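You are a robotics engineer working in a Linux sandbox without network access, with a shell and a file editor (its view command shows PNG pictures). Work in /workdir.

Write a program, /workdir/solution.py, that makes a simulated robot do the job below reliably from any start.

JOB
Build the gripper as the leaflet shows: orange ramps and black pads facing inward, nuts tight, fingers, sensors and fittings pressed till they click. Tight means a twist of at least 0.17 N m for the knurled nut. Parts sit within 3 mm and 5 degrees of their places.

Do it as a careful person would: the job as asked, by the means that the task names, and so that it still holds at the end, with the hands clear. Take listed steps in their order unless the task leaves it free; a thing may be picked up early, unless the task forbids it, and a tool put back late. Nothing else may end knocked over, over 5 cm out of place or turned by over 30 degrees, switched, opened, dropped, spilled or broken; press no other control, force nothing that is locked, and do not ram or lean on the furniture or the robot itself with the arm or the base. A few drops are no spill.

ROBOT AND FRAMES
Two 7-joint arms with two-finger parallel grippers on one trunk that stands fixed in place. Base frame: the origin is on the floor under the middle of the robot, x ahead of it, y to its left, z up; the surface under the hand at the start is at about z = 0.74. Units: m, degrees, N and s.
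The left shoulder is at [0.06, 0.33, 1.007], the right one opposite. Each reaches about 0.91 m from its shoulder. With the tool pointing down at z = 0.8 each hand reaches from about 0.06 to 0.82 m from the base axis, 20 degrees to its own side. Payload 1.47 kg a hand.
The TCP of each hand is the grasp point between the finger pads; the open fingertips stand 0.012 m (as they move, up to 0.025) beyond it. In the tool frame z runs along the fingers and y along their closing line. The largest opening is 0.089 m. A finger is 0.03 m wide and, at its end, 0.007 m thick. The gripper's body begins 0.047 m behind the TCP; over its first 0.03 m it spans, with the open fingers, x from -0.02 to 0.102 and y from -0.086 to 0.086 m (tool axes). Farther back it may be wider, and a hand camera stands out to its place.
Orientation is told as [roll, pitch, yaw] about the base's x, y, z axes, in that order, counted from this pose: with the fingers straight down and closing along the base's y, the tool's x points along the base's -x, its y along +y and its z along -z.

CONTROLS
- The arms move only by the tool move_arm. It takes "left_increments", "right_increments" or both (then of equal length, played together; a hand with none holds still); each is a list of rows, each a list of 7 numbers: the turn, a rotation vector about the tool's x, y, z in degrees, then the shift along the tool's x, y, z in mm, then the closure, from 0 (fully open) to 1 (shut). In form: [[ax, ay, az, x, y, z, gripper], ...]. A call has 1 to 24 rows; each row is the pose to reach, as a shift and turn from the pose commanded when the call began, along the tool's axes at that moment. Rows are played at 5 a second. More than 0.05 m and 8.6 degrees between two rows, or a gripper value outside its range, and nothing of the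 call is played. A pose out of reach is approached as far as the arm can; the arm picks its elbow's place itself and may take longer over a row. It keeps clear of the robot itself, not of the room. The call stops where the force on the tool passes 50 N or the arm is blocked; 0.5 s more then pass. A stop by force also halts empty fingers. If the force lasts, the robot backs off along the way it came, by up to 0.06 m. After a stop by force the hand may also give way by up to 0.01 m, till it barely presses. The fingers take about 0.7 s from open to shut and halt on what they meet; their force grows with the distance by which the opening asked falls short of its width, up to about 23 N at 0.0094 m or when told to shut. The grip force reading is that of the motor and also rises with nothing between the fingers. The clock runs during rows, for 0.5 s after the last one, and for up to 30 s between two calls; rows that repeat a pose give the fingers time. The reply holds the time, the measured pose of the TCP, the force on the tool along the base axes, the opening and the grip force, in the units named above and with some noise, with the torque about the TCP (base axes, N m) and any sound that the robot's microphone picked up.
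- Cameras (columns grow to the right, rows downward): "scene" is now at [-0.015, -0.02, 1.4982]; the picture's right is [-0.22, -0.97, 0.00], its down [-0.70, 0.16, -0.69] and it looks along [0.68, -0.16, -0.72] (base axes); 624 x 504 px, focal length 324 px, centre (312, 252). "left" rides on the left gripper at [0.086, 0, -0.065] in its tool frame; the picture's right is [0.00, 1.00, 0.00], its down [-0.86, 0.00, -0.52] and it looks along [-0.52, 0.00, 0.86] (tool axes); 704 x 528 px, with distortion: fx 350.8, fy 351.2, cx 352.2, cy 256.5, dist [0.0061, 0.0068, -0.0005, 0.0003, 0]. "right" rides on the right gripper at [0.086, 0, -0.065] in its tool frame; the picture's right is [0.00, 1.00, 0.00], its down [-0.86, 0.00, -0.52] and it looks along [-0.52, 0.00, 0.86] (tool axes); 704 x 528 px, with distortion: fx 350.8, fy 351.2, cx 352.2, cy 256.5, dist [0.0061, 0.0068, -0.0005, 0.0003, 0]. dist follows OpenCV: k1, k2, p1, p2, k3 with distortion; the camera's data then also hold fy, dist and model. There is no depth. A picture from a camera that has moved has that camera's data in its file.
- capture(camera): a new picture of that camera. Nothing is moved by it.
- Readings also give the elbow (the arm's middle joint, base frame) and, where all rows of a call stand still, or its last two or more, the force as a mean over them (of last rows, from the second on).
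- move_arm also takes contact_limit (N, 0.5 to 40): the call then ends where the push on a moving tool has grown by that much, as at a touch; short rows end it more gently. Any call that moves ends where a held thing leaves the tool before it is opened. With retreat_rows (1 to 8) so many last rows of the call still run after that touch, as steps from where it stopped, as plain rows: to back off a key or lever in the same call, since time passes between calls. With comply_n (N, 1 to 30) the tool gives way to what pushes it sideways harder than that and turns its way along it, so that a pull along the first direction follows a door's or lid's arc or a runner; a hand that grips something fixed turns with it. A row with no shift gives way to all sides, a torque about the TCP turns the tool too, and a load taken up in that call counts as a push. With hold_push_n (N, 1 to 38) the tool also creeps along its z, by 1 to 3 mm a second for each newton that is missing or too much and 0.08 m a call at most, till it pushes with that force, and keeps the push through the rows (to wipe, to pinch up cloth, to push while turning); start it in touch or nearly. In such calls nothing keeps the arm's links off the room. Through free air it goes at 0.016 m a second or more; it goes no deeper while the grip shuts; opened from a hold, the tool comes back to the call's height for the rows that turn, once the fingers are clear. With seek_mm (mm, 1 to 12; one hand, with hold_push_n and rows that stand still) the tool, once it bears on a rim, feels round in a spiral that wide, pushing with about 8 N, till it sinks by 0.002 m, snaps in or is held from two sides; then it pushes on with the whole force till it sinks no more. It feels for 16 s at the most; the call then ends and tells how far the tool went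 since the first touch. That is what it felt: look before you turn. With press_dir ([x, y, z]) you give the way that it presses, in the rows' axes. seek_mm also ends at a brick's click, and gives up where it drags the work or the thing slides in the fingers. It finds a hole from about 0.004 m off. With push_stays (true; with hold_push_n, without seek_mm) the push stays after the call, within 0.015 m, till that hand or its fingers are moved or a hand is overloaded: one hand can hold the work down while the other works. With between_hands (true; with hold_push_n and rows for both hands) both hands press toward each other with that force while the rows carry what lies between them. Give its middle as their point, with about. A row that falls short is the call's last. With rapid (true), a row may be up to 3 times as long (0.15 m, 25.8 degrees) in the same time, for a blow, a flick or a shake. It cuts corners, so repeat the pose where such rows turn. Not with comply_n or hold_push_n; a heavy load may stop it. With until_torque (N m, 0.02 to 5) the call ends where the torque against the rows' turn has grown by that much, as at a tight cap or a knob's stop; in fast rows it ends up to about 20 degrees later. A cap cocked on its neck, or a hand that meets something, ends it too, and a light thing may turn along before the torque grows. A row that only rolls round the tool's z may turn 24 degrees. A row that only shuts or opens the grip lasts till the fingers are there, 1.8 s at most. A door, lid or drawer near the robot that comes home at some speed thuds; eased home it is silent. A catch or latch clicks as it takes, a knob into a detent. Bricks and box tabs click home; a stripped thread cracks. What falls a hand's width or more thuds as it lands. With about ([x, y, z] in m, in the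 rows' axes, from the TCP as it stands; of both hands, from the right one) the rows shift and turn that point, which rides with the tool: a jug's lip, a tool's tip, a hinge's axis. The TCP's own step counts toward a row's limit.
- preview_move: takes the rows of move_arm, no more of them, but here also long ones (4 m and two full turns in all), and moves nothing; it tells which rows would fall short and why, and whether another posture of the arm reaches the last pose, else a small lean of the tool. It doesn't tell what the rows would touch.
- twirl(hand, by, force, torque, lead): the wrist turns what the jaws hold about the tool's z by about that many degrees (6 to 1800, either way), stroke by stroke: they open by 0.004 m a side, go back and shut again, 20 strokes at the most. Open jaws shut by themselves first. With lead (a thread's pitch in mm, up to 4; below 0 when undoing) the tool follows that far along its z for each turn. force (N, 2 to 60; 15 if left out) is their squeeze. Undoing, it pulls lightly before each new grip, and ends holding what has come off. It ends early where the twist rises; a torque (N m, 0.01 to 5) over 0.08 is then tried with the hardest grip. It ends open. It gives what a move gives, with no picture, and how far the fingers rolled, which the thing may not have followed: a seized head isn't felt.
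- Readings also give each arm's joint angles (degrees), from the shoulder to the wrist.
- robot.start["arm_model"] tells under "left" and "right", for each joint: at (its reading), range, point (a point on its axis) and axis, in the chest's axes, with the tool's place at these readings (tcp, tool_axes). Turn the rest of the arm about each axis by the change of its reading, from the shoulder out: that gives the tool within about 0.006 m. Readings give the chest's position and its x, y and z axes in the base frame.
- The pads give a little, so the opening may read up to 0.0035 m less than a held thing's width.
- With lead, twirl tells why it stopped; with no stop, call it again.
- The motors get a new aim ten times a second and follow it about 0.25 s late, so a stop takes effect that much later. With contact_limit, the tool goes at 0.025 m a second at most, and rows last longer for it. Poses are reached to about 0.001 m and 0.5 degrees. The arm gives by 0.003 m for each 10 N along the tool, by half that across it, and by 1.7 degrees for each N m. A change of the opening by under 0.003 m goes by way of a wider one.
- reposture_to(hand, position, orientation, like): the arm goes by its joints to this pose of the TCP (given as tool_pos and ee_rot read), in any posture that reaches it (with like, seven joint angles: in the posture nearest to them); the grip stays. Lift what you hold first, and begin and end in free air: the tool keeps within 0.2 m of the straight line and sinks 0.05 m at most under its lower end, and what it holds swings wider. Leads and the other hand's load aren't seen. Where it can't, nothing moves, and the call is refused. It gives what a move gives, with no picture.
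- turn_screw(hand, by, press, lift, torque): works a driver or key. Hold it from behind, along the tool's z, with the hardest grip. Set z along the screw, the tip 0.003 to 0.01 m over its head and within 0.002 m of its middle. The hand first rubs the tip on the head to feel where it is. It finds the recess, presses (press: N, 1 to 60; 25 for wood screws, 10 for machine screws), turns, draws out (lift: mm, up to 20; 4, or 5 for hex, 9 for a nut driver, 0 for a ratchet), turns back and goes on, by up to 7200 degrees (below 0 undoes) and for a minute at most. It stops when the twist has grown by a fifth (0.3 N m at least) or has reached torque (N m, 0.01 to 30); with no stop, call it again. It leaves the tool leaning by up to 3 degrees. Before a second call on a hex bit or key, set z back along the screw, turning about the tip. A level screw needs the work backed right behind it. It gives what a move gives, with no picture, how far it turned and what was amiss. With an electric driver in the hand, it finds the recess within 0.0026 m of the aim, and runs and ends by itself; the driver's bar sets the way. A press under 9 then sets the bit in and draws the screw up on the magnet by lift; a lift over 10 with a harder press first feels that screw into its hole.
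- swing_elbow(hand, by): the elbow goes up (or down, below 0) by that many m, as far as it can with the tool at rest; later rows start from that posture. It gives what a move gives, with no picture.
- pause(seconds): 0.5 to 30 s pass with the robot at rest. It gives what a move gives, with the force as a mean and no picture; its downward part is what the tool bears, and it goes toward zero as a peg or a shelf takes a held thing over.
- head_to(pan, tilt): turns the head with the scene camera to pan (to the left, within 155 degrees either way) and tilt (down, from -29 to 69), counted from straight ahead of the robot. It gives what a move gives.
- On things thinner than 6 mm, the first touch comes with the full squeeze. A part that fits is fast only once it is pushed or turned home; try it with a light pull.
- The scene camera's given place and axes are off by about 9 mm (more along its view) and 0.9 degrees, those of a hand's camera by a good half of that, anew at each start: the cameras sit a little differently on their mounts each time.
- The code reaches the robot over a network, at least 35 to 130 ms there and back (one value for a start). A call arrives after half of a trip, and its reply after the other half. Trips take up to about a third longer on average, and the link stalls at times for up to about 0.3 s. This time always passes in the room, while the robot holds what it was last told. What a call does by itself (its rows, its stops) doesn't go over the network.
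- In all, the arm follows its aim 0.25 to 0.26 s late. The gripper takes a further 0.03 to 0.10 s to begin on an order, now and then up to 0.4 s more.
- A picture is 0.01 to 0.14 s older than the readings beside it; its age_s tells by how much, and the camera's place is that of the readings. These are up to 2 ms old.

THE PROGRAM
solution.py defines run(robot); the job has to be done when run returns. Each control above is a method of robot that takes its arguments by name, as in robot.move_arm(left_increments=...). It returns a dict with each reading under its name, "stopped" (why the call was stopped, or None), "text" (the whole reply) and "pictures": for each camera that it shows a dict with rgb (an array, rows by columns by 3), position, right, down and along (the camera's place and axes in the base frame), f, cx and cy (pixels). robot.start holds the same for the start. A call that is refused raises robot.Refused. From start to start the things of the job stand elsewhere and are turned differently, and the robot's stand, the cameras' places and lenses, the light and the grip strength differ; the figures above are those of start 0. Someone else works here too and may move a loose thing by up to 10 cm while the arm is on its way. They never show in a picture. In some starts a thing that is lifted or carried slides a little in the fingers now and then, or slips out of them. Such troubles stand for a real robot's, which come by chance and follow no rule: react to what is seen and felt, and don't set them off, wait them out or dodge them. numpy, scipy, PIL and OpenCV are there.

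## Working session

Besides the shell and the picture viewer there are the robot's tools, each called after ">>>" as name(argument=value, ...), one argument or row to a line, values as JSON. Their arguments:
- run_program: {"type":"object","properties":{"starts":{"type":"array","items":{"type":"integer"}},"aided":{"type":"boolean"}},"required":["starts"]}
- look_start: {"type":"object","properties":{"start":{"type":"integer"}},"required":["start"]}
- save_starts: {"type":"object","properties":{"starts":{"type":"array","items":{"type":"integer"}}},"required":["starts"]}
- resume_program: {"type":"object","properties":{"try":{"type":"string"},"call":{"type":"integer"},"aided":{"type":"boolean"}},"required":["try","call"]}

Start 0 reads:
time: 0.0
left_tool_pos: [0.3662, 0.1385, 1.0994]
left_ee_rot: [0.0, 0.0, 0.0]
left_ft_force: [-0.5, -0.2, 0.0]
left_moment: [0.0, 0.02, -0.01]
left_grip_width: 0.0888
left_grip_force: 0.1
left_joint angles: [44.4, -22.7, -9.7, 117.1, -3.8, 85.3, -144.3]
left_elbow: [0.0199, 0.3816, 1.2972]
right_tool_pos: [0.4583, -0.223, 1.0708]
right_ee_rot: [0.0, 0.0, 0.0]
right_ft_force: [-0.7, -0.2, 0.4]
right_moment: [0.0, 0.01, 0.01]
right_grip_width: 0.0886
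right_grip_force: 0.1
right_joint angles: [91.8, -32.3, -58.8, 112.0, -27.2, 86.6, -140.8]
right_elbow: [0.1058, -0.4616, 1.2676]
chest position: [0.0001, 0.0001, 1.0069]
chest axes: [[1.0, -0.0004, 0.0], [0.0004, 1.0, 0.0], [0.0, 0.0, 1.0]]
head pan, tilt: [-13.0, 46.1]
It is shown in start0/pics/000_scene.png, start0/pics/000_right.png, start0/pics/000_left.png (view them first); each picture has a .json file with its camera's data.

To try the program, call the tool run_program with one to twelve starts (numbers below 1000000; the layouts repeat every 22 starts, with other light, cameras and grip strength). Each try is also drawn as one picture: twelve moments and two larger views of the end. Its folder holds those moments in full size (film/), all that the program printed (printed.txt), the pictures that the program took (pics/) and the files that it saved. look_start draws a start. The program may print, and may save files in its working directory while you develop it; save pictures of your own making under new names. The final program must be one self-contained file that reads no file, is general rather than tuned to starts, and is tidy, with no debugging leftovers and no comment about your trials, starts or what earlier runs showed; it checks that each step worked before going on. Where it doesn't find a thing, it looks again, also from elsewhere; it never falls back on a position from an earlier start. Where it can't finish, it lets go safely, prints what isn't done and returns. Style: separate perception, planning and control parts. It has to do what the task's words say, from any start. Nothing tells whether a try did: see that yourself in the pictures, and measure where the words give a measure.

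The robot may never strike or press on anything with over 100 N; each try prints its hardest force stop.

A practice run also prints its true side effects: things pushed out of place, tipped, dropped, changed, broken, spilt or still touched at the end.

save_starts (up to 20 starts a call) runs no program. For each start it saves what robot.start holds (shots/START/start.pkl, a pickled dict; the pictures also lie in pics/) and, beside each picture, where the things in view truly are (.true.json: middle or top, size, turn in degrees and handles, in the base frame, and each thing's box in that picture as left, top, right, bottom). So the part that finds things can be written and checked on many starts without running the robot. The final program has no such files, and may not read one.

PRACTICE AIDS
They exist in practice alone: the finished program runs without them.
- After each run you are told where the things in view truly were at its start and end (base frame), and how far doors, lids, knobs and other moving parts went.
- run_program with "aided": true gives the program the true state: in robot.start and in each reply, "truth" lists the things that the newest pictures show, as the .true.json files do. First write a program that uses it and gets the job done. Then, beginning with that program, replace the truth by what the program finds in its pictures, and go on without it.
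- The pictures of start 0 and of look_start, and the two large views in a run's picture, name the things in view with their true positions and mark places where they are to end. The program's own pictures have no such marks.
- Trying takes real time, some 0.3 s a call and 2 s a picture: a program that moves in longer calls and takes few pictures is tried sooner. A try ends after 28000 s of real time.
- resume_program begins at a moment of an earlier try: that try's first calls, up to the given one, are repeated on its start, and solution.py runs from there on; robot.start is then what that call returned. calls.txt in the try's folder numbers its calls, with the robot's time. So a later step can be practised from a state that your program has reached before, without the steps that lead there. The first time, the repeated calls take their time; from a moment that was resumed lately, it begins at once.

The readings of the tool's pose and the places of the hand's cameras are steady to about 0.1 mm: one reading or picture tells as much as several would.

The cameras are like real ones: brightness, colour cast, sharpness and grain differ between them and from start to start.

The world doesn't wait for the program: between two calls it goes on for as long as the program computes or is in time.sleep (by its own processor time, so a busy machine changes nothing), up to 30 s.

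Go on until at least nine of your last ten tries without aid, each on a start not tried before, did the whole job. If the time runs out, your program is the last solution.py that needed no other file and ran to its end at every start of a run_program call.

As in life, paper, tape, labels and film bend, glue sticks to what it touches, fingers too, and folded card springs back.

```bash
cd /workdir; ls -laR . | head -60; cat start0/pics/*.json; nproc; free -g; python3 -V
```

```text
.:
total 16
drwxr-xr-x  4 agent agent 4096 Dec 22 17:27 .
drwxr-xr-x 22 root  root  4096 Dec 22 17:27 ..
drwxr-xr-x  2 agent agent 4096 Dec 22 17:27 pics
drwxr-xr-x  3 agent agent 4096 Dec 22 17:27 start0

./pics:
total 8
drwxr-xr-x 2 agent agent 4096 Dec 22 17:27 .
drwxr-xr-x 4 agent agent 4096 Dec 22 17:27 ..

./start0:
total 12
drwxr-xr-x 3 agent agent 4096 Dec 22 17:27 .
drwxr-xr-x 4 agent agent 4096 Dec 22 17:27 ..
drwxr-xr-x 2 agent agent 4096 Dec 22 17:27 pics

./start0/pics:
total 1292
drwxr-xr-x 2 agent agent   4096 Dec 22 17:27 .
drwxr-xr-x 3 agent agent   4096 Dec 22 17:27 ..
-rw-r--r-- 1 agent agent    273 Jan  1  1970 000_left.json
-rw-r--r-- 1 agent agent 445609 Jan  1  1970 000_left.png
-rw-r--r-- 1 agent agent    273 Jan  1  1970 000_right.json
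-rw-r--r-- 1 agent agent 441173 Jan  1  1970 000_right.png
-rw-r--r-- 1 agent agent    198 Jan  1  1970 000_scene.json
-rw-r--r-- 1 agent agent 413119 Jan  1  1970 000_scene.png
{"position": [0.2794, 0.1387, 1.1638], "right": [-0.0014, 1.0, 0.0013], "down": [0.8558, 0.0006, 0.5173], "along": [0.5173, 0.0018, -0.8558], "f": 350.8, "cx": 352.2, "cy": 256.5, "fy": 351.2, "dist": [0.0061, 0.0068, -0.0005, 0.0003, 0], "model": "radial", "age_s": 0.028}{"position": [0.3714, -0.2227, 1.1358], "right": [-0.0017, 1.0, 0.0009], "down": [0.8558, 0.001, 0.5174], "along": [0.5174, 0.0017, -0.8558], "f": 350.8, "cx": 352.2, "cy": 256.5, "fy": 351.2, "dist": [0.0061, 0.0068, -0.0005, 0.0003, 0], "model": "radial", "age_s": 0.041}{"position": [-0.015, -0.02, 1.4982], "right": [-0.2249, -0.9744, 0.0], "down": [-0.7027, 0.1622, -0.6928], "along": [0.6751, -0.1558, -0.7211], "f": 323.6, "cx": 312.0, "cy": 252.0, "age_s": 0.042}2
               total        used        free      shared  buff/cache   available
Mem:               3           0           3           0           0           3
Swap:              0           0           0
Python 3.13.15
```

View /workdir/start0/pics/000_scene.png

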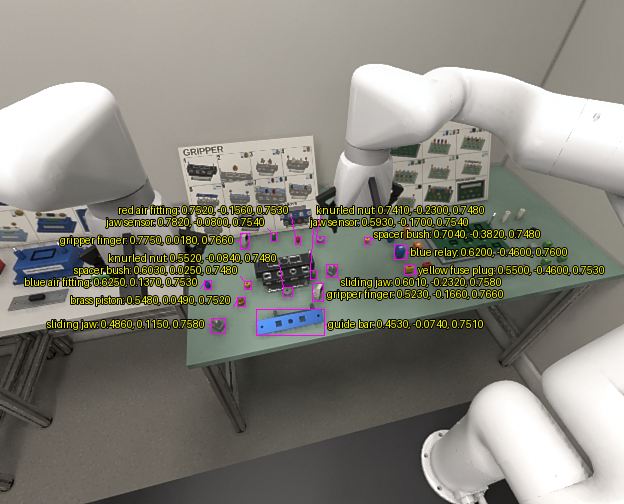

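View /workdir/start0/pics/000_right.png

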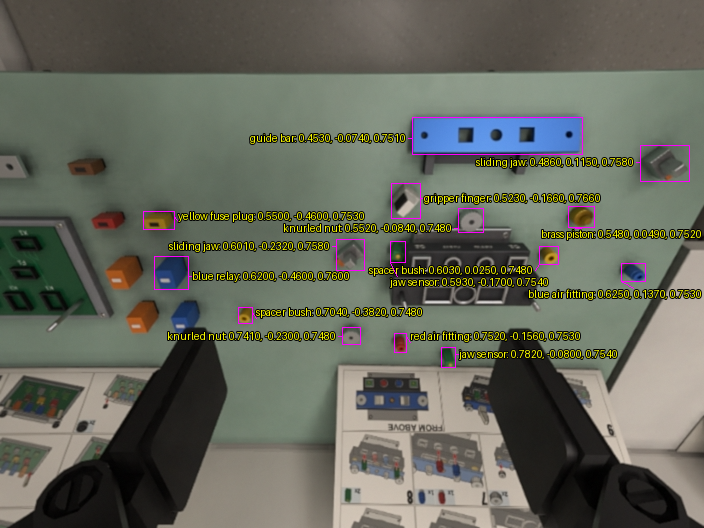

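View /workdir/start0/pics/000_left.png

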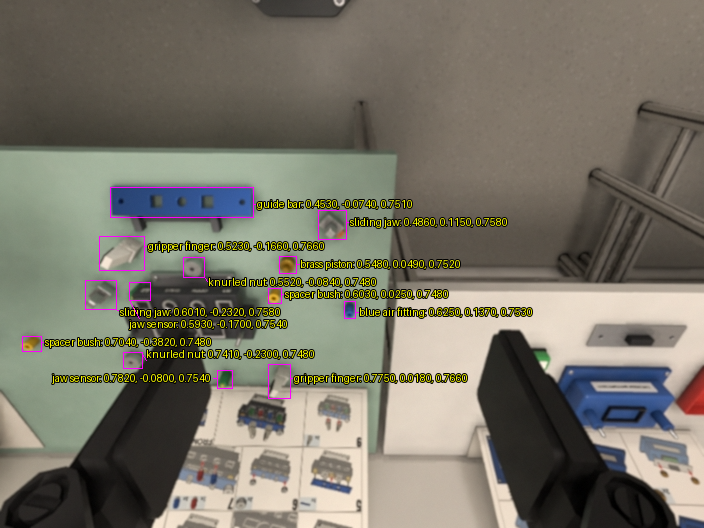

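>>> save_starts(
  starts=[0,1,2,3,4,5,6,7,8,9,10,11,12,13,14,15,16,17,18,19],
)

```text
shots/0: start.pkl, pics/000_scene.true.json, pics/000_right.true.json, pics/000_left.true.json
shots/1: start.pkl, pics/000_scene.true.json, pics/000_right.true.json, pics/000_left.true.json
shots/2: start.pkl, pics/000_scene.true.json, pics/000_right.true.json, pics/000_left.true.json
shots/3: start.pkl, pics/000_scene.true.json, pics/000_right.true.json, pics/000_left.true.json
shots/4: start.pkl, pics/000_scene.true.json, pics/000_right.true.json, pics/000_left.true.json
shots/5: start.pkl, pics/000_scene.true.json, pics/000_right.true.json, pics/000_left.true.json
shots/6: start.pkl, pics/000_scene.true.json, pics/000_right.true.json, pics/000_left.true.json
shots/7: start.pkl, pics/000_scene.true.json, pics/000_right.true.json, pics/000_left.true.json
shots/8: start.pkl, pics/000_scene.true.json, pics/000_right.true.json, pics/000_left.true.json
shots/9: start.pkl, pics/000_scene.true.json, pics/000_right.true.json, pics/000_left.true.json
shots/10: start.pkl, pics/000_scene.true.json, pics/000_right.true.json, pics/000_left.true.json
shots/11: start.pkl, pics/000_scene.true.json, pics/000_right.true.json, pics/000_left.true.json
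shots/12: start.pkl, pics/000_scene.true.json, pics/000_right.true.json, pics/000_left.true.json
shots/13: start.pkl, pics/000_scene.true.json, pics/000_right.true.json, pics/000_left.true.json
shots/14: start.pkl, pics/000_scene.true.json, pics/000_right.true.json, pics/000_left.true.json
shots/15: start.pkl, pics/000_scene.true.json, pics/000_right.true.json, pics/000_left.true.json
shots/16: start.pkl, pics/000_scene.true.json, pics/000_right.true.json, pics/000_left.true.json
shots/17: start.pkl, pics/000_scene.true.json, pics/000_right.true.json, pics/000_left.true.json
shots/18: start.pkl, pics/000_scene.true.json, pics/000_right.true.json, pics/000_left.true.json
shots/19: start.pkl, pics/000_scene.true.json, pics/000_right.true.json, pics/000_left.true.json
```

>>> look_start(
  start=1,
)

```text
time: 0.0
left_tool_pos: [0.423, 0.1882, 1.0457]
left_ee_rot: [0.0, 0.0, 0.0]
left_ft_force: [-0.7, -0.1, -0.4]
left_moment: [-0.03, 0.01, -0.02]
left_grip_width: 0.0889
left_grip_force: 0.1
left_joint angles: [63.6, -22.1, -35.5, 121.4, -12.9, 77.2, -146.9]
left_elbow: [0.057, 0.4065, 1.2954]
right_tool_pos: [0.4438, -0.1317, 1.0548]
right_ee_rot: [0.0, 0.0, -0.1]
right_ft_force: [0.2, 0.5, -0.1]
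right_moment: [0.01, 0.02, 0.02]
right_grip_width: 0.0887
right_grip_force: 0.1
right_joint angles: [56.8, -10.5, -26.8, 112.4, -4.8, 77.0, -148.5]
right_elbow: [0.0753, -0.3475, 1.3047]
chest position: [0.0, 0.0, 1.0069]
chest axes: [[1.0, -0.0004, 0.0], [0.0004, 1.0, 0.0], [0.0, 0.0, 1.0]]
head pan, tilt: [7.4, 49.8]
pictures: runs/002_start1/pics/000_scene.png, runs/002_start1/pics/000_right.png, runs/002_start1/pics/000_left.png
```

```bash
cd /workdir; cat shots/0/pics/000_scene.true.json; echo; python3 -c "
import pickle
d=pickle.load(open('shots/0/start.pkl','rb'))
for k,v in d.items():
    if k=='pictures':
        for c,p in v.items(): print(c,{a:(b if a!='rgb' else b.shape) for a,b in p.items()})
    else: print(k,':',v)
"; pip list 2>/dev/null; which gcc g++ cc
```

```text
{"time_s": 0.0, "things": [{"name": "brass piston", "centre": [0.548, 0.049, 0.752], "size": [0.022, 0.022, 0.024], "yaw": -148.0, "tilt": 0, "foot_top_z": [0.74, 0.763], "box": [237, 297, 245, 306]}, {"name": "guide bar", "centre": [0.453, -0.074, 0.751], "size": [0.176, 0.036, 0.006], "yaw": -90.0, "tilt": 28, "foot_top_z": [0.74, 0.762], "box": [256, 309, 324, 335]}, {"name": "sliding jaw", "centre": [0.486, 0.115, 0.758], "size": [0.034, 0.02, 0.037], "yaw": -133.0, "tilt": 0, "foot_top_z": [0.74, 0.777], "box": [211, 318, 225, 333]}, {"name": "spacer bush", "centre": [0.603, 0.025, 0.748], "size": [0.016, 0.016, 0.016], "yaw": 13.0, "tilt": 0, "foot_top_z": [0.74, 0.756], "box": [244, 281, 251, 289]}, {"name": "sliding jaw", "centre": [0.601, -0.232, 0.758], "size": [0.034, 0.02, 0.037], "yaw": 130.0, "tilt": 0, "foot_top_z": [0.74, 0.777], "box": [326, 264, 337, 277]}, {"name": "spacer bush", "centre": [0.704, -0.382, 0.748], "size": [0.016, 0.016, 0.016], "yaw": -87.0, "tilt": 0, "foot_top_z":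 [0.74, 0.756], "box": [364, 237, 370, 244]}, {"name": "gripper finger", "centre": [0.775, 0.018, 0.766], "size": [0.024, 0.022, 0.052], "yaw": 63.0, "tilt": 0, "foot_top_z": [0.74, 0.792], "box": [240, 233, 249, 249]}, {"name": "knurled nut", "centre": [0.552, -0.084, 0.748], "size": [0.025, 0.025, 0.016], "yaw": 143.0, "tilt": 0, "foot_top_z": [0.74, 0.756], "box": [283, 287, 292, 296]}, {"name": "jaw sensor", "centre": [0.593, -0.17, 0.754], "size": [0.014, 0.012, 0.028], "yaw": -107.0, "tilt": 4, "foot_top_z": [0.74, 0.769], "box": [310, 270, 316, 279]}, {"name": "blue air fitting", "centre": [0.625, 0.137, 0.753], "size": [0.016, 0.016, 0.026], "yaw": -151.0, "tilt": 0, "foot_top_z": [0.74, 0.766], "box": [204, 280, 211, 289]}, {"name": "gripper finger", "centre": [0.523, -0.166, 0.766], "size": [0.024, 0.022, 0.052], "yaw": 53.0, "tilt": 0, "foot_top_z": [0.74, 0.792], "box": [312, 283, 323, 301]}, {"name": "knurled nut", "centre": [0.741, -0.23, 0.748], "size": [0.025, 0.025, 0.016], "yaw": -28.0, "tilt": 0, "foot_top_z": [0.74, 0.756], "box": [316, 236, 324, 243]}, {"name": "jaw sensor", "centre": [0.782, -0.08, 0.754], "size": [0.014, 0.012, 0.028], "yaw": -82.0, "tilt": 0, "foot_top_z": [0.74, 0.768], "box": [271, 232, 276, 241]}, {"name": "red air fitting", "centre": [0.752, -0.156, 0.753], "size": [0.016, 0.016, 0.026], "yaw": -125.0, "tilt": 0, "foot_top_z": [0.74, 0.766], "box": [295, 236, 300, 244]}, {"name": "yellow fuse plug", "centre": [0.55, -0.46, 0.753], "size": [0.025, 0.013, 0.027], "yaw": -90.0, "tilt": 0, "foot_top_z": [0.74, 0.767], "box": [404, 265, 414, 274]}, {"name": "blue relay", "centre": [0.62, -0.46, 0.76], "size": [0.021, 0.028, 0.041], "yaw": -90.0, "tilt": 0, "foot_top_z": [0.74, 0.781], "box": [394, 244, 406, 259]}]}
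stopped : None
text : time: 0.0
left_tool_pos: [0.3662, 0.1385, 1.0994]
left_ee_rot: [0.0, 0.0, 0.0]
left_ft_force: [-0.5, -0.2, 0.0]
left_moment: [0.0, 0.02, -0.01]
left_grip_width: 0.0888
left_grip_force: 0.1
left_joint angles: [44.4, -22.7, -9.7, 117.1, -3.8, 85.3, -144.3]
left_elbow: [0.0199, 0.3816, 1.2972]
right_tool_pos: [0.4583, -0.223, 1.0708]
right_ee_rot: [0.0, 0.0, 0.0]
right_ft_force: [-0.7, -0.2, 0.4]
right_moment: [0.0, 0.01, 0.01]
right_grip_width: 0.0886
right_grip_force: 0.1
right_joint angles: [91.8, -32.3, -58.8, 112.0, -27.2, 86.6, -140.8]
right_elbow: [0.1058, -0.4616, 1.2676]
chest position: [0.0001, 0.0001, 1.0069]
chest axes: [[1.0, -0.0004, 0.0], [0.0004, 1.0, 0.0], [0.0, 0.0, 1.0]]
head pan, tilt: [-13.0, 46.1]
time : 0.0
left_tool_pos : [0.3662, 0.1385, 1.0994]
left_ee_rot : [0.0, 0.0, 0.0]
left_ft_force : [-0.5, -0.2, 0.0]
left_moment : [0.0, 0.02, -0.01]
left_grip_width : 0.0888
left_grip_force : 0.1
left_joint angles : [44.4, -22.7, -9.7, 117.1, -3.8, 85.3, -144.3]
left_elbow : [0.0199, 0.3816, 1.2972]
right_tool_pos : [0.4583, -0.223, 1.0708]
right_ee_rot : [0.0, 0.0, 0.0]
right_ft_force : [-0.7, -0.2, 0.4]
right_moment : [0.0, 0.01, 0.01]
right_grip_width : 0.0886
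right_grip_force : 0.1
right_joint angles : [91.8, -32.3, -58.8, 112.0, -27.2, 86.6, -140.8]
right_elbow : [0.1058, -0.4616, 1.2676]
chest position : [0.0001, 0.0001, 1.0069]
chest axes : [[1.0, -0.0004, 0.0], [0.0004, 1.0, 0.0], [0.0, 0.0, 1.0]]
head pan, tilt : [-13.0, 46.1]
scene {'position': array([-0.015 , -0.02  ,  1.4982]), 'right': array([-0.2249, -0.9744,  0.    ]), 'down': array([-0.7027,  0.1622, -0.6928]), 'along': array([ 0.6751, -0.1558, -0.7211]), 'f': 323.6, 'cx': 312.0, 'cy': 252.0, 'age_s': 0.042, 'rgb': (504, 624, 3)}
right {'position': array([ 0.3714, -0.2227,  1.1358]), 'right': array([-1.7e-03,  1.0e+00,  9.0e-04]), 'down': array([0.8558, 0.001 , 0.5174]), 'along': array([ 0.5174,  0.0017, -0.8558]), 'f': 350.8, 'cx': 352.2, 'cy': 256.5, 'fy': 351.2, 'dist': array([ 0.0061,  0.0068, -0.0005,  0.0003,  0.    ]), 'model': 'radial', 'age_s': 0.041, 'rgb': (528, 704, 3)}
left {'position': array([0.2794, 0.1387, 1.1638]), 'right': array([-0.0014,  1.    ,  0.0013]), 'down': array([8.558e-01, 6.000e-04, 5.173e-01]), 'along': array([ 0.5173,  0.0018, -0.8558]), 'f': 350.8, 'cx': 352.2, 'cy': 256.5, 'fy': 351.2, 'dist': array([ 0.0061,  0.0068, -0.0005,  0.0003,  0.    ]), 'model': 'radial', 'age_s': 0.028, 'rgb': (528, 704, 3)}
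arm_model : {'left': {'at': [44.39, -22.73, -9.69, 117.13, -3.75, 85.32, -144.27], 'range': [[-175.0, 175.0], [-116.0, 118.0], [-175.0, 175.0], [-3.0, 181.0], [-175.0, 175.0], [-95.0, 178.0], [-175.0, 175.0]], 'point': [[0.06, 0.33, 0.0], [0.06, 0.33, 0.0], [-0.0209, 0.4092, 0.2702], [0.0194, 0.3821, 0.2902], [0.3045, 0.1831, 0.3394], [0.3045, 0.1831, 0.3394], [0.3662, 0.1387, 0.2423]], 'axis': [[0.0, 0.0, -1.0], [0.6996, 0.7146, 0.0], [0.2761, -0.2703, -0.9223], [0.5787, 0.813, -0.065], [-0.8089, 0.5823, 0.0816], [0.5843, 0.8116, 0.0002], [-0.0001, -0.0002, 1.0]], 'slides': [False, False, False, False, False, False, False], 'tcp': [0.3662, 0.1387, 0.0925], 'tool_axes': [[-1.0, 0.0004, -0.0001], [0.0004, 1.0, 0.0002], [0.0001, 0.0002, -1.0]]}, 'right': {'at': [91.76, -32.28, -58.75, 112.01, -27.23, 86.56, -140.78], 'range': [[-175.0, 175.0], [-116.0, 118.0], [-175.0, 175.0], [-3.0, 181.0], [-175.0, 175.0], [-95.0, 178.0], [-175.0, 175.0]], 'point': [[0.06, -0.33, 0.0], [0.06, -0.33, 0.0], [0.0648, -0.4864, 0.2477], [0.109, -0.462, 0.2623], [0.3995, -0.2708, 0.3105], [0.3995, -0.2708, 0.3105], [0.4584, -0.2228, 0.2135]], 'axis': [[0.0, 0.0, 1.0], [-0.9995, -0.0308, 0.0], [0.0165, -0.5338, 0.8454], [-0.5407, 0.7065, 0.4566], [0.7735, 0.6309, -0.06], [-0.632, 0.7749, -0.0001], [0.0001, -0.0001, -1.0]], 'slides': [False, False, False, False, False, False, False], 'tcp': [0.4584, -0.2228, 0.0637], 'tool_axes': [[-1.0, 0.0004, -0.0001], [0.0004, 1.0, -0.0001], [0.0001, -0.0001, -1.0]]}}which: no gcc in (/usr/local/sbin:/usr/local/bin:/usr/sbin:/usr/bin:/sbin:/bin)
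which: no g++ in (/usr/local/sbin:/usr/local/bin:/usr/sbin:/usr/bin:/sbin:/bin)
which: no cc in (/usr/local/sbin:/usr/local/bin:/usr/sbin:/usr/bin:/sbin:/bin)
```

View /workdir/runs/002_start1/pics/000_scene.png

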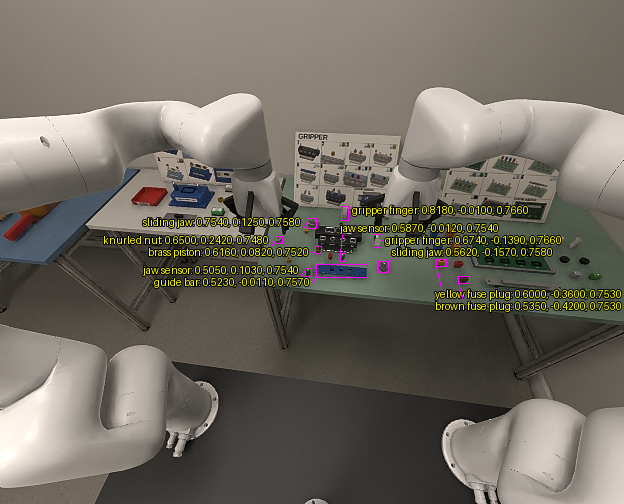

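View /workdir/shots/1/pics/000_right.png

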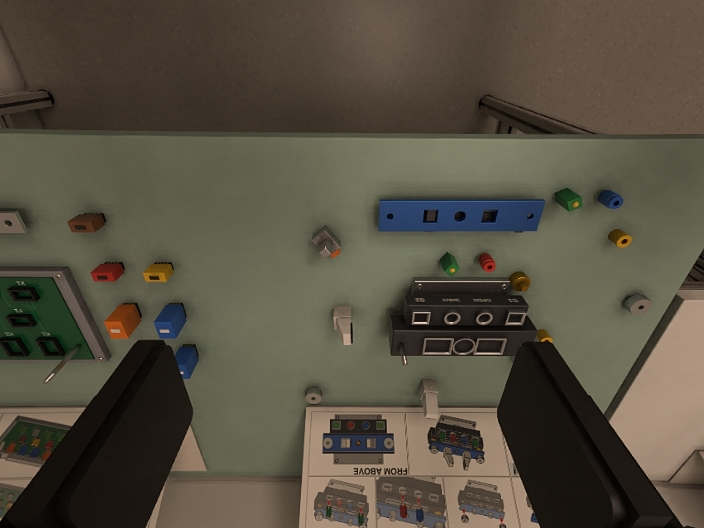

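>>> save_starts(
  starts=[20,21,22,23],
)

```text
shots/20: start.pkl, pics/000_scene.true.json, pics/000_right.true.json, pics/000_left.true.json
shots/21: start.pkl, pics/000_scene.true.json, pics/000_right.true.json, pics/000_left.true.json
shots/22: start.pkl, pics/000_scene.true.json, pics/000_right.true.json, pics/000_left.true.json
shots/23: start.pkl, pics/000_scene.true.json, pics/000_right.true.json, pics/000_left.true.json
```

```bash
cd /workdir; cat > stat.py <<'E'
import json,glob,pickle
for s in range(24):
    th={}
    for c in ['scene','left','right']:
        for t in json.load(open(f'shots/{s}/pics/000_{c}.true.json'))['things']:
            th[(t['name'],tuple(t.get('centre',t.get('top'))))]=t
    d=pickle.load(open(f'shots/{s}/start.pkl','rb'))
    print('==',s,d['left_tool_pos'],d['right_tool_pos'],d['head pan, tilt'],len(th))
    print('; '.join(f"{k[0]} {k[1][0]:.3f},{k[1][1]:.3f},{k[1][2]:.3f} y{t['yaw']:.0f} t{t['tilt']}" for k,t in sorted(th.items())))
E
mv stat.py layout_stats.py; python3 layout_stats.py | cut -c1-900 | head -30; python3 -c "
import numpy,scipy,cv2,PIL;print(numpy.__version__,scipy.__version__,cv2.__version__,PIL.__version__)"; python3 -c "import matplotlib"; python3 -c "import sklearn"; python3 -c "import torch"; python3 -c "import numba"
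```

```text
== 0 [0.3662, 0.1385, 1.0994] [0.4583, -0.223, 1.0708] [-13.0, 46.1] 16
blue air fitting 0.625,0.137,0.753 y-151 t0; blue relay 0.620,-0.460,0.760 y-90 t0; brass piston 0.548,0.049,0.752 y-148 t0; gripper finger 0.523,-0.166,0.766 y53 t0; gripper finger 0.775,0.018,0.766 y63 t0; guide bar 0.453,-0.074,0.751 y-90 t28; jaw sensor 0.593,-0.170,0.754 y-107 t4; jaw sensor 0.782,-0.080,0.754 y-82 t0; knurled nut 0.552,-0.084,0.748 y143 t0; knurled nut 0.741,-0.230,0.748 y-28 t0; red air fitting 0.752,-0.156,0.753 y-125 t0; sliding jaw 0.486,0.115,0.758 y-133 t0; sliding jaw 0.601,-0.232,0.758 y130 t0; spacer bush 0.603,0.025,0.748 y13 t0; spacer bush 0.704,-0.382,0.748 y-87 t0; yellow fuse plug 0.550,-0.460,0.753 y-90 t0
== 1 [0.423, 0.1882, 1.0457] [0.4438, -0.1317, 1.0548] [7.4, 49.8] 16
blue air fitting 0.504,0.146,0.753 y-148 t0; brass piston 0.616,0.082,0.752 y30 t0; brown fuse plug 0.535,-0.420,0.753 y-90 t0; gripper finger 0.674,-0.139,0.766 y-87 t0; gripper finger 0.818,-0.010,0.766 y168 t0; guide bar 0.523,-0.011,0.757 y-90 t0; jaw sensor 0.505,0.103,0.754 y-64 t0; jaw sensor 0.587,-0.012,0.754 y-36 t0; knurled nut 0.650,0.242,0.748 y-133 t0; knurled nut 0.832,-0.186,0.748 y-30 t0; red air fitting 0.584,0.032,0.753 y-178 t0; sliding jaw 0.562,-0.157,0.758 y-142 t0; sliding jaw 0.754,0.125,0.758 y-105 t0; spacer bush 0.554,0.182,0.748 y-11 t0; spacer bush 0.710,0.139,0.748 y-170 t0; yellow fuse plug 0.600,-0.360,0.753 y-90 t0
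== 2 [0.4226, 0.1886, 1.0698] [0.3593, -0.1557, 1.1018] [-13.1, 52.6] 14
blue air fitting 0.590,0.111,0.753 y8 t0; brass piston 0.696,-0.133,0.752 y-156 t0; gripper finger 0.544,-0.286,0.766 y40 t0; gripper finger 0.819,0.135,0.766 y48 t0; guide bar 0.487,-0.064,0.757 y-99 t0; jaw sensor 0.555,-0.185,0.754 y73 t0; jaw sensor 0.651,-0.281,0.754 y136 t0; knurled nut 0.451,-0.275,0.748 y-80 t0; knurled nut 0.476,0.123,0.748 y-34 t0; red air fitting 0.682,0.080,0.753 y-84 t0; sliding jaw 0.681,-0.386,0.758 y28 t0; sliding jaw 0.697,-0.045,0.758 y-163 t0; spacer bush 0.614,0.029,0.748 y122 t0; spacer bush 0.774,0.031,0.748 y-25 t0
== 3 [0.4044, 0.225, 1.1018] [0.4349, -0.1581, 1.0364] [-1.2, 51.1] 16
blue air fitting 0.459,0.226,0.753 y-165 t0; brass piston 0.464,0.105,0.752 y-66 t0; brown fuse plug 0.485,-0.420,0.753 y-90 t0; gripper finger 0.588,-0.217,0.766 y-1 t0; gripper finger 0.706,0.084,0.766 y-48 t0; guide bar 0.526,0.003,0.743 y-88 t0; jaw sensor 0.595,0.146,0.754 y132 t0; jaw sensor 0.729,0.028,0.754 y122 t0; knurled nut 0.611,-0.093,0.748 y171 t0; knurled nut 0.723,-0.069,0.748 y64 t0; red air fitting 0.591,-0.179,0.753 y53 t0; sliding jaw 0.510,0.167,0.758 y-103 t0; sliding jaw 0.670,-0.102,0.758 y-127 t0; spacer bush 0.699,-0.178,0.748 y8 t0; spacer bush 0.731,-0.014,0.748 y63 t0; yellow fuse plug 0.550,-0.360,0.753 y-90 t0
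== 4 [0.4366, 0.1531, 1.0362] [0.3649, -0.1425, 1.0787] [-12.9, 40.8] 14
blue air fitting 0.648,-0.164,0.753 y88 t0; brass piston 0.572,0.096,0.752 y-179 t0; gripper finger 0.558,0.192,0.766 y90 t0; gripper finger 0.773,-0.260,0.766 y122 t0; guide bar 0.484,-0.081,0.757 y-92 t0; jaw sensor 0.532,-0.055,0.754 y25 t0; jaw sensor 0.710,0.004,0.754 y114 t0; knurled nut 0.496,-0.282,0.748 y37 t0; knurled nut 0.757,0.152,0.748 y48 t0; red air fitting 0.589,-0.197,0.753 y125 t0; sliding jaw 0.566,-0.152,0.758 y-114 t0; sliding jaw 0.762,-0.052,0.758 y-43 t0; spacer bush 0.571,-0.288,0.748 y154 t0; spacer bush 0.678,0.098,0.748 y149 t0
== 5 [0.4167, 0.2014, 1.0647] [0.4069, -0.2203, 1.0556] [-9.0, 51.3] 16
blue air fitting 0.710,-0.052,0.753 y148 t0; brass piston 0.496,0.109,0.752 y5 t0; brown fuse plug 0.485,-0.470,0.753 y-90 t0; gripper finger 0.412,-0.042,0.766 y174 t0; gripper finger 0.666,0.082,0.766 y-112 t0; guide bar 0.488,-0.063,0.757 y-82 t0; jaw sensor 0.588,-0.251,0.754 y161 t0; jaw sensor 0.719,-0.115,0.754 y132 t0; knurled nut 0.496,0.062,0.748 y-121 t0; knurled nut 0.590,-0.309,0.748 y-44 t0; red air fitting 0.662,-0.206,0.753 y89 t0; sliding jaw 0.754,-0.292,0.758 y78 t0; sliding jaw 0.756,0.031,0.758 y105 t0; spacer bush 0.667,0.142,0.748 y2 t0; spacer bush 0.723,-0.183,0.748 y22 t0; yellow fuse plug 0.550,-0.410,0.753 y-90 t0
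== 6 [0.4067, 0.221, 1.0491] [0.4442, -0.1295, 1.0287] [-4.6, 50.8] 16
blue air fitting 0.670,-0.113,0.753 y-167 t0; blue relay 0.620,-0.360,0.760 y-90 t0; brass piston 0.690,0.201,0.752 y-153 t0; gripper finger 0.529,0.045,0.766 y107 t0; gripper finger 0.589,-0.098,0.766 y108 t0; guide bar 0.480,0.010,0.757 y-90 t0; jaw sensor 0.637,0.187,0.754 y-103 t0; jaw sensor 0.717,0.121,0.754 y20 t0; knurled nut 0.596,0.116,0.748 y31 t0; knurled nut 0.778,-0.291,0.748 y-64 t0; red air fitting 0.684,-0.171,0.753 y86 t0; sliding jaw 0.535,0.136,0.758 y131 t0; sliding jaw 0.553,-0.247,0.758 y39 t0; spacer bush 0.649,-0.165,0.748 y107 t0; spacer bush 0.715,-0.038,0.748 y179 t0; yellow fuse plug 0.550,-0.360,0.753 y-90 t0
== 7 [0.4427, 0.1352, 1.0133] [0.4272, -0.2458, 1.0288] [-8.7, 50.2] 16
blue air fitting 0.508,0.038,0.753 y49 t0; blue relay 0.620,-0.510,0.760 y-90 t0; brass piston 0.476,0.085,0.752 y53 t0; gripper finger 0.742,-0.332,0.766 y-166 t0; gripper finger 0.750,-0.122,0.766 y-70 t0; guide bar 0.478,-0.128,0.757 y-99 t0; jaw sensor 0.547,-0.112,0.754 y-86 t0; jaw sensor 0.689,-0.302,0.754 y63 t0; knurled nut 0.462,0.024,0.748 y-131 t0; knurled nut 0.701,-0.141,0.748 y100 t0; red air fitting 0.501,-0.255,0.753 y40 t0; sliding jaw 0.526,-0.357,0.758 y57 t0; sliding jaw 0.683,0.008,0.758 y23 t0; spacer bush 0.550,-0.224,0.748 y-173 t0; spacer bush 0.678,-0.050,0.748 y-141 t0; yellow fuse plug 0.550,-0.510,0.753 y-90 t0
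== 8 [0.3499, 0.1757, 1.1191] [0.4654, -0.2036, 1.0357] [-11.9, 52.0] 16
blue air fitting 0.627,0.044,0.753 y0 t0; blue relay 0.620,-0.460,0.760 y-90 t0; brass piston 0.471,0.032,0.752 y-71 t0; gripper finger 0.542,0.079,0.766 y-160 t0; gripper finger 0.692,-0.078,0.766 y-100 t0; guide bar 0.489,-0.099,0.757 y-91 t0; jaw sensor 0.698,0.028,0.754 y137 t0; jaw sensor 0.730,-0.180,0.754 y-67 t0; knurled nut 0.683,-0.210,0.748 y-106 t0; knurled nut 0.724,0.104,0.748 y174 t0; red air fitting 0.659,-0.269,0.753 y163 t0; sliding jaw 0.483,-0.246,0.758 y-13 t0; sliding jaw 0.571,0.035,0.758 y-5 t0; spacer bush 0.596,-0.279,0.748 y65 t0; spacer bush 0.720,-0.032,0.748 y-101 t0; yellow fuse plug 0.550,-0.460,0.753 y-90 t0
== 9 [0.3727, 0.12, 1.0806] [0.4259, -0.1808, 1.0554] [-5.7, 51.1] 16
blue air fitting 0.662,0.188,0.753 y148 t0; blue relay 0.620,-0.410,0.760 y-90 t0; brass piston 0.523,-0.264,0.752 y-114 t0; gripper finger 0.585,0.100,0.766 y79 t0; gripper finger 0.732,-0.061,0.766 y-147 t0; guide bar 0.484,-0.031,0.757 y-90 t0; jaw sensor 0.539,0.050,0.754 y153 t0; jaw sensor 0.690,-0.089,0.754 y-162 t0; knurled nut 0.500,0.119,0.748 y-99 t0; knurled nut 0.660,-0.168,0.748 y-106 t0; red air fitting 0.589,-0.134,0.753 y-21 t0; sliding jaw 0.434,0.124,0.758 y169 t0; sliding jaw 0.598,-0.292,0.758 y-32 t0; spacer bush 0.670,-0.348,0.748 y79 t0; spacer bush 0.707,0.075,0.748 y19 t0; yellow fuse plug 0.550,-0.410,0.753 y-90 t0
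== 10 [0.4175, 0.1995, 1.0543] [0.4087, -0.2172, 1.057] [-12.3, 50.9] 16
blue air fitting 0.524,0.131,0.753 y173 t0; brass piston 0.666,0.023,0.752 y25 t0; brown fuse plug 0.485,-0.520,0.753 y-90 t0; gripper finger 0.541,-0.132,0.766 y-52 t0; gripper finger 0.711,-0.231,0.766 y-166 t0; guide bar 0.473,-0.068,0.757 y-86 t0; jaw sensor 0.634,0.131,0.754 y128 t0; jaw sensor 0.763,-0.014,0.754 y-27 t0; knurled nut 0.554,0.048,0.748 y179 t0; knurled nut 0.746,-0.175,0.748 y-116 t0; red air fitting 0.719,-0.351,0.753 y146 t0; sliding jaw 0.535,-0.039,0.758 y-13 t0; sliding jaw 0.760,-0.108,0.758 y145 t0; spacer bush 0.561,0.105,0.748 y123 t0; spacer bush 0.695,-0.190,0.748 y-175 t0; yellow fuse plug 0.550,-0.460,0.753 y-90 t0
== 11 [0.4328, 0.3127, 1.0199] [0.45, -0.1079, 1.0497] [13.8, 44.3] 16
blue air fitting 0.622,0.246,0.753 y126 t0; blue relay 0.620,-0.360,0.760 y-90 t0; brass piston 0.487,0.244,0.752 y-100 t0; gripper finger 0.542,-0.076,0.766 y68 t0; gripper finger 0.562,0.191,0.766 y113 t0; guide bar 0.480,0.010,0.757 y-90 t0; jaw sensor 0.702,0.057,0.754 y169 t0; jaw sensor 0.710,0.160,0.754 y-47 t0; knurled nut 0.610,0.127,0.748 y-45 t0; knurled nut 0.649,-0.094,0.748 y-65 t0; red air fitting 0.476,-0.155,0.753 y-173 t0; sliding jaw 0.630,-0.150,0.758 y55 t0; sliding jaw 0.700,-0.022,0.758 y-151 t0; spacer bush 0.552,-0.177,0.748 y53 t0; spacer bush 0.736,-0.065,0.748 y-142 t0; yellow fuse plug 0.550,-0.360,0.753 y-90 t0
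== 12 [0.4004, 0.232, 1.0602] [0.3807, -0.0915, 1.1201] [17.7, 52.6] 14
blue air fitting 0.772,0.119,0.753 y107 t0; brass piston 0.633,-0.063,0.752 y0 t0; gripper finger 0.621,0.199,0.766 y10 t0; gripper finger 0.724,0.181,0.766 y-90 t0; guide bar 0.478,0.044,0.757 y-88 t0; jaw sensor 0.555,0.086,0.754 y-111 t0; jaw sensor 0.734,-0.046,0.754 y90 t0; knurled nut 0.431,0.201,0.748 y-172 t0; knurled nut 0.715,0.068,0.748 y128 t0; red air fitting 0.576,-0.065,0.753 y119 t0; sliding jaw 0.485,0.185,0.758 y55 t0; sliding jaw 0.522,-0.105,0.758 y-24 t0; spacer bush 0.670,0.181,0.748 y109 t0; spacer bush 0.708,0.272,0.748 y-139 t0
== 13 [0.4433, 0.1324, 1.0311] [0.408, -0.2191, 1.0397] [-5.6, 51.0] 16
blue air fitting 0.437,0.074,0.753 y-39 t0; brass piston 0.759,-0.017,0.752 y91 t0; brown fuse plug 0.485,-0.470,0.753 y-90 t0; gripper finger 0.555,-0.130,0.766 y142 t0; gripper finger 0.653,0.081,0.766 y-105 t0; guide bar 0.475,-0.058,0.757 y-91 t0; jaw sensor 0.550,0.177,0.754 y30 t0; jaw sensor 0.638,-0.337,0.754 y-176 t0; knurled nut 0.543,0.031,0.748 y-148 t0; knurled nut 0.668,-0.119,0.748 y-60 t0; red air fitting 0.532,-0.253,0.753 y156 t0; sliding jaw 0.548,-0.075,0.758 y-129 t0; sliding jaw 0.704,-0.014,0.758 y171 t0; spacer bush 0.593,0.061,0.748 y-72 t0; spacer bush 0.716,0.136,0.748 y-77 t0; yellow fuse plug 0.550,-0.410,0.753 y-90 t0
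== 14 [0.3572, 0.1611, 1.116] [0.3522, -0.1712, 1.0981] [12.0, 51.7] 14
blue air fitting 0.831,0.060,0.753 y125 t0; brass piston 0.718,-0.123,0.752 y82 t0; gripper finger 0.606,-0.141,0.766 y-86 t0; gripper finger 0.610,0.237,0.766 y-151 t0; guide bar 0.504,-0.013,0.751 y-90 t29; jaw sensor 0.739,0.106,0.754 y15 t0; jaw sensor 0.768,0.072,0.754 y97 t0; knurled nut 0.545,-0.221,0.748 y-42 t0; knurled nut 0.658,0.273,0.748 y59 t0; red air fitting 0.575,0.031,0.753 y-54 t0; sliding jaw 0.669,0.122,0.758 y154 t0; sliding jaw 0.741,0.164,0.758 y-73 t0; spacer bush 0.598,-0.045,0.748 y-39 t0; spacer bush 0.684,-0.183,0.748 y-113 t0
2.3.5 1.16.1 4.12.0 12.3.0Traceback (most recent call last):
  File "<string>", line 1, in <module>
    import matplotlib
ModuleNotFoundError: No module named 'matplotlib'
Traceback (most recent call last):
  File "<string>", line 1, in <module>
    import sklearn
ModuleNotFoundError: No module named 'sklearn'
Traceback (most recent call last):
  File "<string>", line 1, in <module>
    import torch
ModuleNotFoundError: No module named 'torch'
Traceback (most recent call last):
  File "<string>", line 1, in <module>
    import numba
ModuleNotFoundError: No module named 'numba'
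```

```bash
cd /workdir; mkdir -p dev; cat > dev/base.py <<'E'
import numpy as np, cv2, pickle
from scipy.spatial.transform import Rotation as Rot
DOWN = np.diag([-1.0, 1.0, -1.0])
def rot_of(rpy): return Rot.from_euler('xyz', rpy, degrees=True).as_matrix() @ DOWN
def rpy_of(R): return Rot.from_matrix(R @ DOWN.T).as_euler('xyz', degrees=True)
class Arm:
    def __init__(s, robot, side, st):
        s.robot=robot; s.side=side; s.st=st; s.grip=0.0
    @property
    def pos(s): return np.array(s.st['r'][s.side+'_tool_pos'])
    @property
    def R(s): return rot_of(s.st['r'][s.side+'_ee_rot'])
    def get(s,k): return s.st['r'][s.side+'_'+k]
    def play(s, rows, **kw):
        r=s.robot.move_arm(**{s.side+'_increments':[[float(v) for v in r] for r in rows]}, **kw)
        s.st['r']=r; return r
    def go(s, p, R=None, grip=None, step=0.04, dstep=8.0, **kw):
        if grip is not None: s.grip=grip
        R = s.R if R is None else R
        p=np.array(p,float)
        while True:
            R0=s.R; d=R0.T@(p-s.pos)*1000; w=Rot.from_matrix(R0.T@R).as_rotvec(degrees=True)
            n=max(1,int(np.ceil(max(np.linalg.norm(d)/1000/step,np.linalg.norm(w)/dstep))))
            rows=[[*(w*k/n),*(d*k/n),s.grip] for k in range(1,min(n,24)+1)]
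            r=s.play(rows,**kw)
            if n<=24 or r['stopped']: return r
E
cat > dev/e1.py <<'E'
def run(robot):
    st={'r':robot.start}
    L=Arm(robot,'left',st); Rr=Arm(robot,'right',st)
    L.go([0.35,0.35,1.1])
    for p,rpy in [([0.70,-0.07,0.95],[0,-35,0]),([0.78,-0.07,0.93],[0,-35,0]),([0.80,-0.15,0.98],[0,-35,0]),([0.80,-0.0,0.98],[0,-35,0]),([0.80,-0.0,0.88],[0,-35,0]),([0.80,-0.15,0.88],[0,-35,0]),
       ([0.62,-0.07,0.88],[0,0,0]),([0.62,-0.07,0.88],[0,30,0]),([0.55,-0.07,0.84],[0,0,0]),([0.45,-0.07,0.84],[0,0,0]),([0.47,0.11,0.83],[0,0,0]),([0.56,-0.2,0.83],[0,0,0])]:
        r=Rr.go(p,rot_of(rpy))
        print(r['text'], list(r['pictures']))
        r=robot.capture(camera='right')
        print(r['text'], list(r.keys()))
E
cat dev/base.py dev/e1.py > solution.py
```

```text
(no output)
```

>>> run_program(
  starts=[1],
  aided=true,
)

```text
start 1: the program ran to its end; ended at 22 s after 25 calls; force stops 0; side effects: none; picture: runs/004_start1/film.png
truly, at the start (base frame, m): brass piston middle [0.616, 0.082, 0.752], turned 30.0 degrees; guide bar middle [0.523, -0.011, 0.757], turned -90.0 degrees; sliding jaw middle [0.754, 0.125, 0.758], turned -105.0 degrees; spacer bush middle [0.554, 0.182, 0.748], turned -11.0 degrees; sliding jaw middle [0.562, -0.157, 0.758], turned -142.0 degrees; spacer bush middle [0.71, 0.139, 0.748], turned -170.0 degrees; gripper finger middle [0.818, -0.01, 0.766], turned 168.0 degrees; knurled nut middle [0.65, 0.242, 0.748], turned -133.0 degrees; jaw sensor middle [0.505, 0.103, 0.754], turned -64.0 degrees; blue air fitting middle [0.504, 0.146, 0.753], turned -148.0 degrees; gripper finger middle [0.674, -0.139, 0.766], turned -87.0 degrees; knurled nut middle [0.832, -0.186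, 0.748], turned -30.0 degrees; jaw sensor middle [0.587, -0.012, 0.754], turned -36.0 degrees; red air fitting middle [0.584, 0.032, 0.753], turned -178.0 degrees; yellow fuse plug middle [0.6, -0.36, 0.753], turned -90.0 degrees; brown fuse plug middle [0.535, -0.42, 0.753], turned -90.0 degrees
truly, at the end (base frame, m): brass piston middle [0.616, 0.082, 0.752], turned 30.0 degrees; guide bar middle [0.523, -0.011, 0.757], turned -90.0 degrees; sliding jaw middle [0.754, 0.125, 0.758], turned -105.0 degrees; spacer bush middle [0.554, 0.182, 0.748], turned -11.0 degrees; sliding jaw middle [0.562, -0.157, 0.758], turned -142.0 degrees; spacer bush middle [0.71, 0.139, 0.748], turned -170.0 degrees; gripper finger middle [0.818, -0.01, 0.766], turned 168.0 degrees; knurled nut middle [0.65, 0.242, 0.748], turned -133.0 degrees; jaw sensor middle [0.505, 0.103, 0.754], turned -64.0 degrees; blue air fitting middle [0.504, 0.146, 0.753], turned -148.0 degrees; gripper finger middle [0.674, -0.139, 0.766], turned -87.0 degrees; knurled nut middle [0.832, -0.186, 0.748], turned -30.0 degrees; jaw sensor middle [0.587, -0.012, 0.754], turned -36.0 degrees; red air fitting middle [0.584, 0.032, 0.753], turned -178.0 degrees; yellow fuse plug middle [0.6, -0.36, 0.753], turned -90.0 degrees; blue relay middle [0.67, -0.36, 0.76], turned -90.0 degrees
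e: 17.4
left_tool_pos: [0.3492, 0.3494, 1.1004]
left_ee_rot: [0.0, 0.0, 0.0]
left_ft_force: [-0.3, 0.8, 0.7]
left_moment: [-0.01, 0.0, -0.03]
left_grip_width: 0.0889
left_grip_force: 0.0
left_joint angles: [50.8, -47.2, -32.6, 125.4, -23.4, 96.4, -155.5]
left_elbow: [-0.0352, 0.4902, 1.24]
right_tool_pos: [0.4501, -0.0697, 0.8404]
right_ee_rot: [0.0, -0.2, 0.0]
right_ft_force: [0.4, -0.2, 0.1]
right_moment: [-0.01, 0.02, -0.03]
right_grip_width: 0.0887
right_grip_force: 0.1
right_joint angles: [34.8, 10.1, -1.0, 127.2, 0.1, 42.5, -146.3]
right_elbow: [0.146, -0.2715, 1.2853]
right joints allow a turn about the tool's z of: [330.0, -30.0]
chest position: [0.0, 0.0, 1.0069]
chest axes: [[1.0, 0.0, 0.0], [0.0, 1.0, 0.0], [0.0, 0.0, 1.0]]
head pan, tilt: [7.4, 49.8] []
taken ['stopped', 'text', 'taken', 'truth', 'pictures']
time: 19.1
left_tool_pos: [0.3492, 0.3494, 1.1003]
left_ee_rot: [0.0, 0.0, 0.0]
left_ft_force: [-0.3, 0.3, 0.1]
left_moment: [0.0, 0.0, -0.02]
left_grip_width: 0.0889
left_grip_force: 0.1
left_joint angles: [50.8, -47.2, -32.6, 125.4, -23.5, 96.4, -155.5]
left_elbow: [-0.0352, 0.4902, 1.24]
right_tool_pos: [0.4696, 0.1095, 0.8303]
right_ee_rot: [0.2, 0.2, -0.1]
right_ft_force: [0.3, 0.0, -0.8]
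right_moment: [0.01, 0.02, -0.04]
right_grip_width: 0.0887
right_grip_force: 0.0
right_joint angles: [43.2, 33.5, 4.5, 93.7, -2.7, 52.9, -131.2]
right_elbow: [0.2058, -0.1832, 1.2215]
right joints allow a turn about the tool's z of: [340.0, -70.0]
chest position: [0.0, 0.0, 1.0069]
chest axes: [[1.0, 0.0, 0.0], [0.0, 1.0, 0.0], [0.0, 0.0, 1.0]]
head pan, tilt: [7.4, 49.8] []
taken ['stopped', 'text', 'taken', 'truth', 'pictures']
time: 22.3
left_tool_pos: [0.3492, 0.3495, 1.1003]
left_ee_rot: [0.0, 0.0, 0.0]
left_ft_force: [-0.1, 0.7, -0.1]
left_moment: [-0.01, 0.0, -0.03]
left_grip_width: 0.0889
left_grip_force: 0.1
left_joint angles: [50.7, -47.2, -32.6, 125.4, -23.4, 96.4, -155.5]
left_elbow: [-0.0352, 0.4902, 1.24]
right_tool_pos: [0.5612, -0.1986, 0.8297]
right_ee_rot: [-0.2, 0.2, 0.1]
right_ft_force: [0.7, -0.4, 0.0]
right_moment: [-0.02, 0.01, -0.01]
right_grip_width: 0.0887
right_grip_force: 0.1
right_joint angles: [19.3, 19.5, -4.8, 115.8, 2.0, 45.0, -166.8]
right_elbow: [0.2019, -0.2859, 1.2661]
right joints allow a turn about the tool's z of: [360.0, -10.0]
chest position: [0.0, 0.0, 1.0069]
chest axes: [[1.0, 0.0, 0.0], [0.0, 1.0, 0.0], [0.0, 0.0, 1.0]]
head pan, tilt: [7.4, 49.8] []
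taken ['stopped', 'text', 'taken', 'truth', 'pictures']
```

```bash
cd /workdir; ls -R runs/004_start1 | head -80; cat runs/004_start1/calls.txt; grep -n "right_tool_pos\|right_ee_rot\|stopp" runs/004_start1/printed.txt
```

```text
runs/004_start1:
calls.txt
film
film.png
pics
printed.txt
solution.py

runs/004_start1/film:
00_0s.png
01_0s.png
02_5s.png
03_5s.png
04_11s.png
05_11s.png
06_16s.png
07_16s.png
08_22s.png
09_22s.png
10_22s.png
11_22s.png

runs/004_start1/pics:
000_left.json
000_left.png
000_right.json
000_right.png
000_scene.json
000_scene.png
003_right.json
003_right.png
006_right.json
006_right.png
008_right.json
008_right.png
010_right.json
010_right.png
012_right.json
012_right.png
015_right.json
015_right.png
017_right.json
017_right.png
019_right.json
019_right.png
022_right.json
022_right.png
024_right.json
024_right.png
026_right.json
026_right.png
029_right.json
029_right.png
1 1.6 s move_arm
2 3.8 s move_arm
3 3.8 s capture
4 5.2 s move_arm
5 5.3 s capture
6 6.5 s move_arm
7 6.6 s capture
8 8.1 s move_arm
9 8.2 s capture
10 9.5 s move_arm
11 9.6 s capture
12 11.0 s move_arm
13 11.1 s capture
14 12.7 s move_arm
15 12.8 s capture
16 14.4 s move_arm
17 14.5 s capture
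18 16.1 s move_arm
19 16.2 s capture
20 17.4 s move_arm
21 17.5 s capture
22 19.1 s move_arm
23 19.1 s capture
24 22.3 s move_arm
25 22.4 s capture
10:right_tool_pos: [0.701, -0.0687, 0.9521]
11:right_ee_rot: [0.0, -34.7, 0.2]
22:taken ['stopped', 'text', 'taken', 'truth', 'pictures']
32:right_tool_pos: [0.7793, -0.0712, 0.9278]
33:right_ee_rot: [-0.1, -35.2, 0.1]
44:taken ['stopped', 'text', 'taken', 'truth', 'pictures']
54:right_tool_pos: [0.7982, -0.1477, 0.9799]
55:right_ee_rot: [0.1, -35.0, 0.3]
66:taken ['stopped', 'text', 'taken', 'truth', 'pictures']
76:right_tool_pos: [0.8031, -0.0018, 0.9799]
77:right_ee_rot: [0.0, -35.0, -0.3]
88:taken ['stopped', 'text', 'taken', 'truth', 'pictures']
98:right_tool_pos: [0.7995, -0.0004, 0.8814]
99:right_ee_rot: [0.1, -35.1, -0.3]
110:taken ['stopped', 'text', 'taken', 'truth', 'pictures']
120:right_tool_pos: [0.7992, -0.1483, 0.8802]
121:right_ee_rot: [0.2, -35.1, -0.2]
132:taken ['stopped', 'text', 'taken', 'truth', 'pictures']
142:right_tool_pos: [0.6204, -0.0724, 0.8803]
143:right_ee_rot: [-0.3, -0.5, 0.2]
154:taken ['stopped', 'text', 'taken', 'truth', 'pictures']
164:right_tool_pos: [0.6198, -0.0705, 0.8795]
165:right_ee_rot: [0.0, 23.3, 0.0]
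177:taken ['stopped', 'text', 'taken', 'truth', 'pictures']
187:right_tool_pos: [0.5496, -0.0702, 0.8399]
188:right_ee_rot: [-0.1, 0.0, -0.1]
199:taken ['stopped', 'text', 'taken', 'truth', 'pictures']
209:right_tool_pos: [0.4501, -0.0697, 0.8404]
210:right_ee_rot: [0.0, -0.2, 0.0]
221:taken ['stopped', 'text', 'taken', 'truth', 'pictures']
231:right_tool_pos: [0.4696, 0.1095, 0.8303]
232:right_ee_rot: [0.2, 0.2, -0.1]
243:taken ['stopped', 'text', 'taken', 'truth', 'pictures']
253:right_tool_pos: [0.5612, -0.1986, 0.8297]
254:right_ee_rot: [-0.2, 0.2, 0.1]
265:taken ['stopped', 'text', 'taken', 'truth', 'pictures']
```

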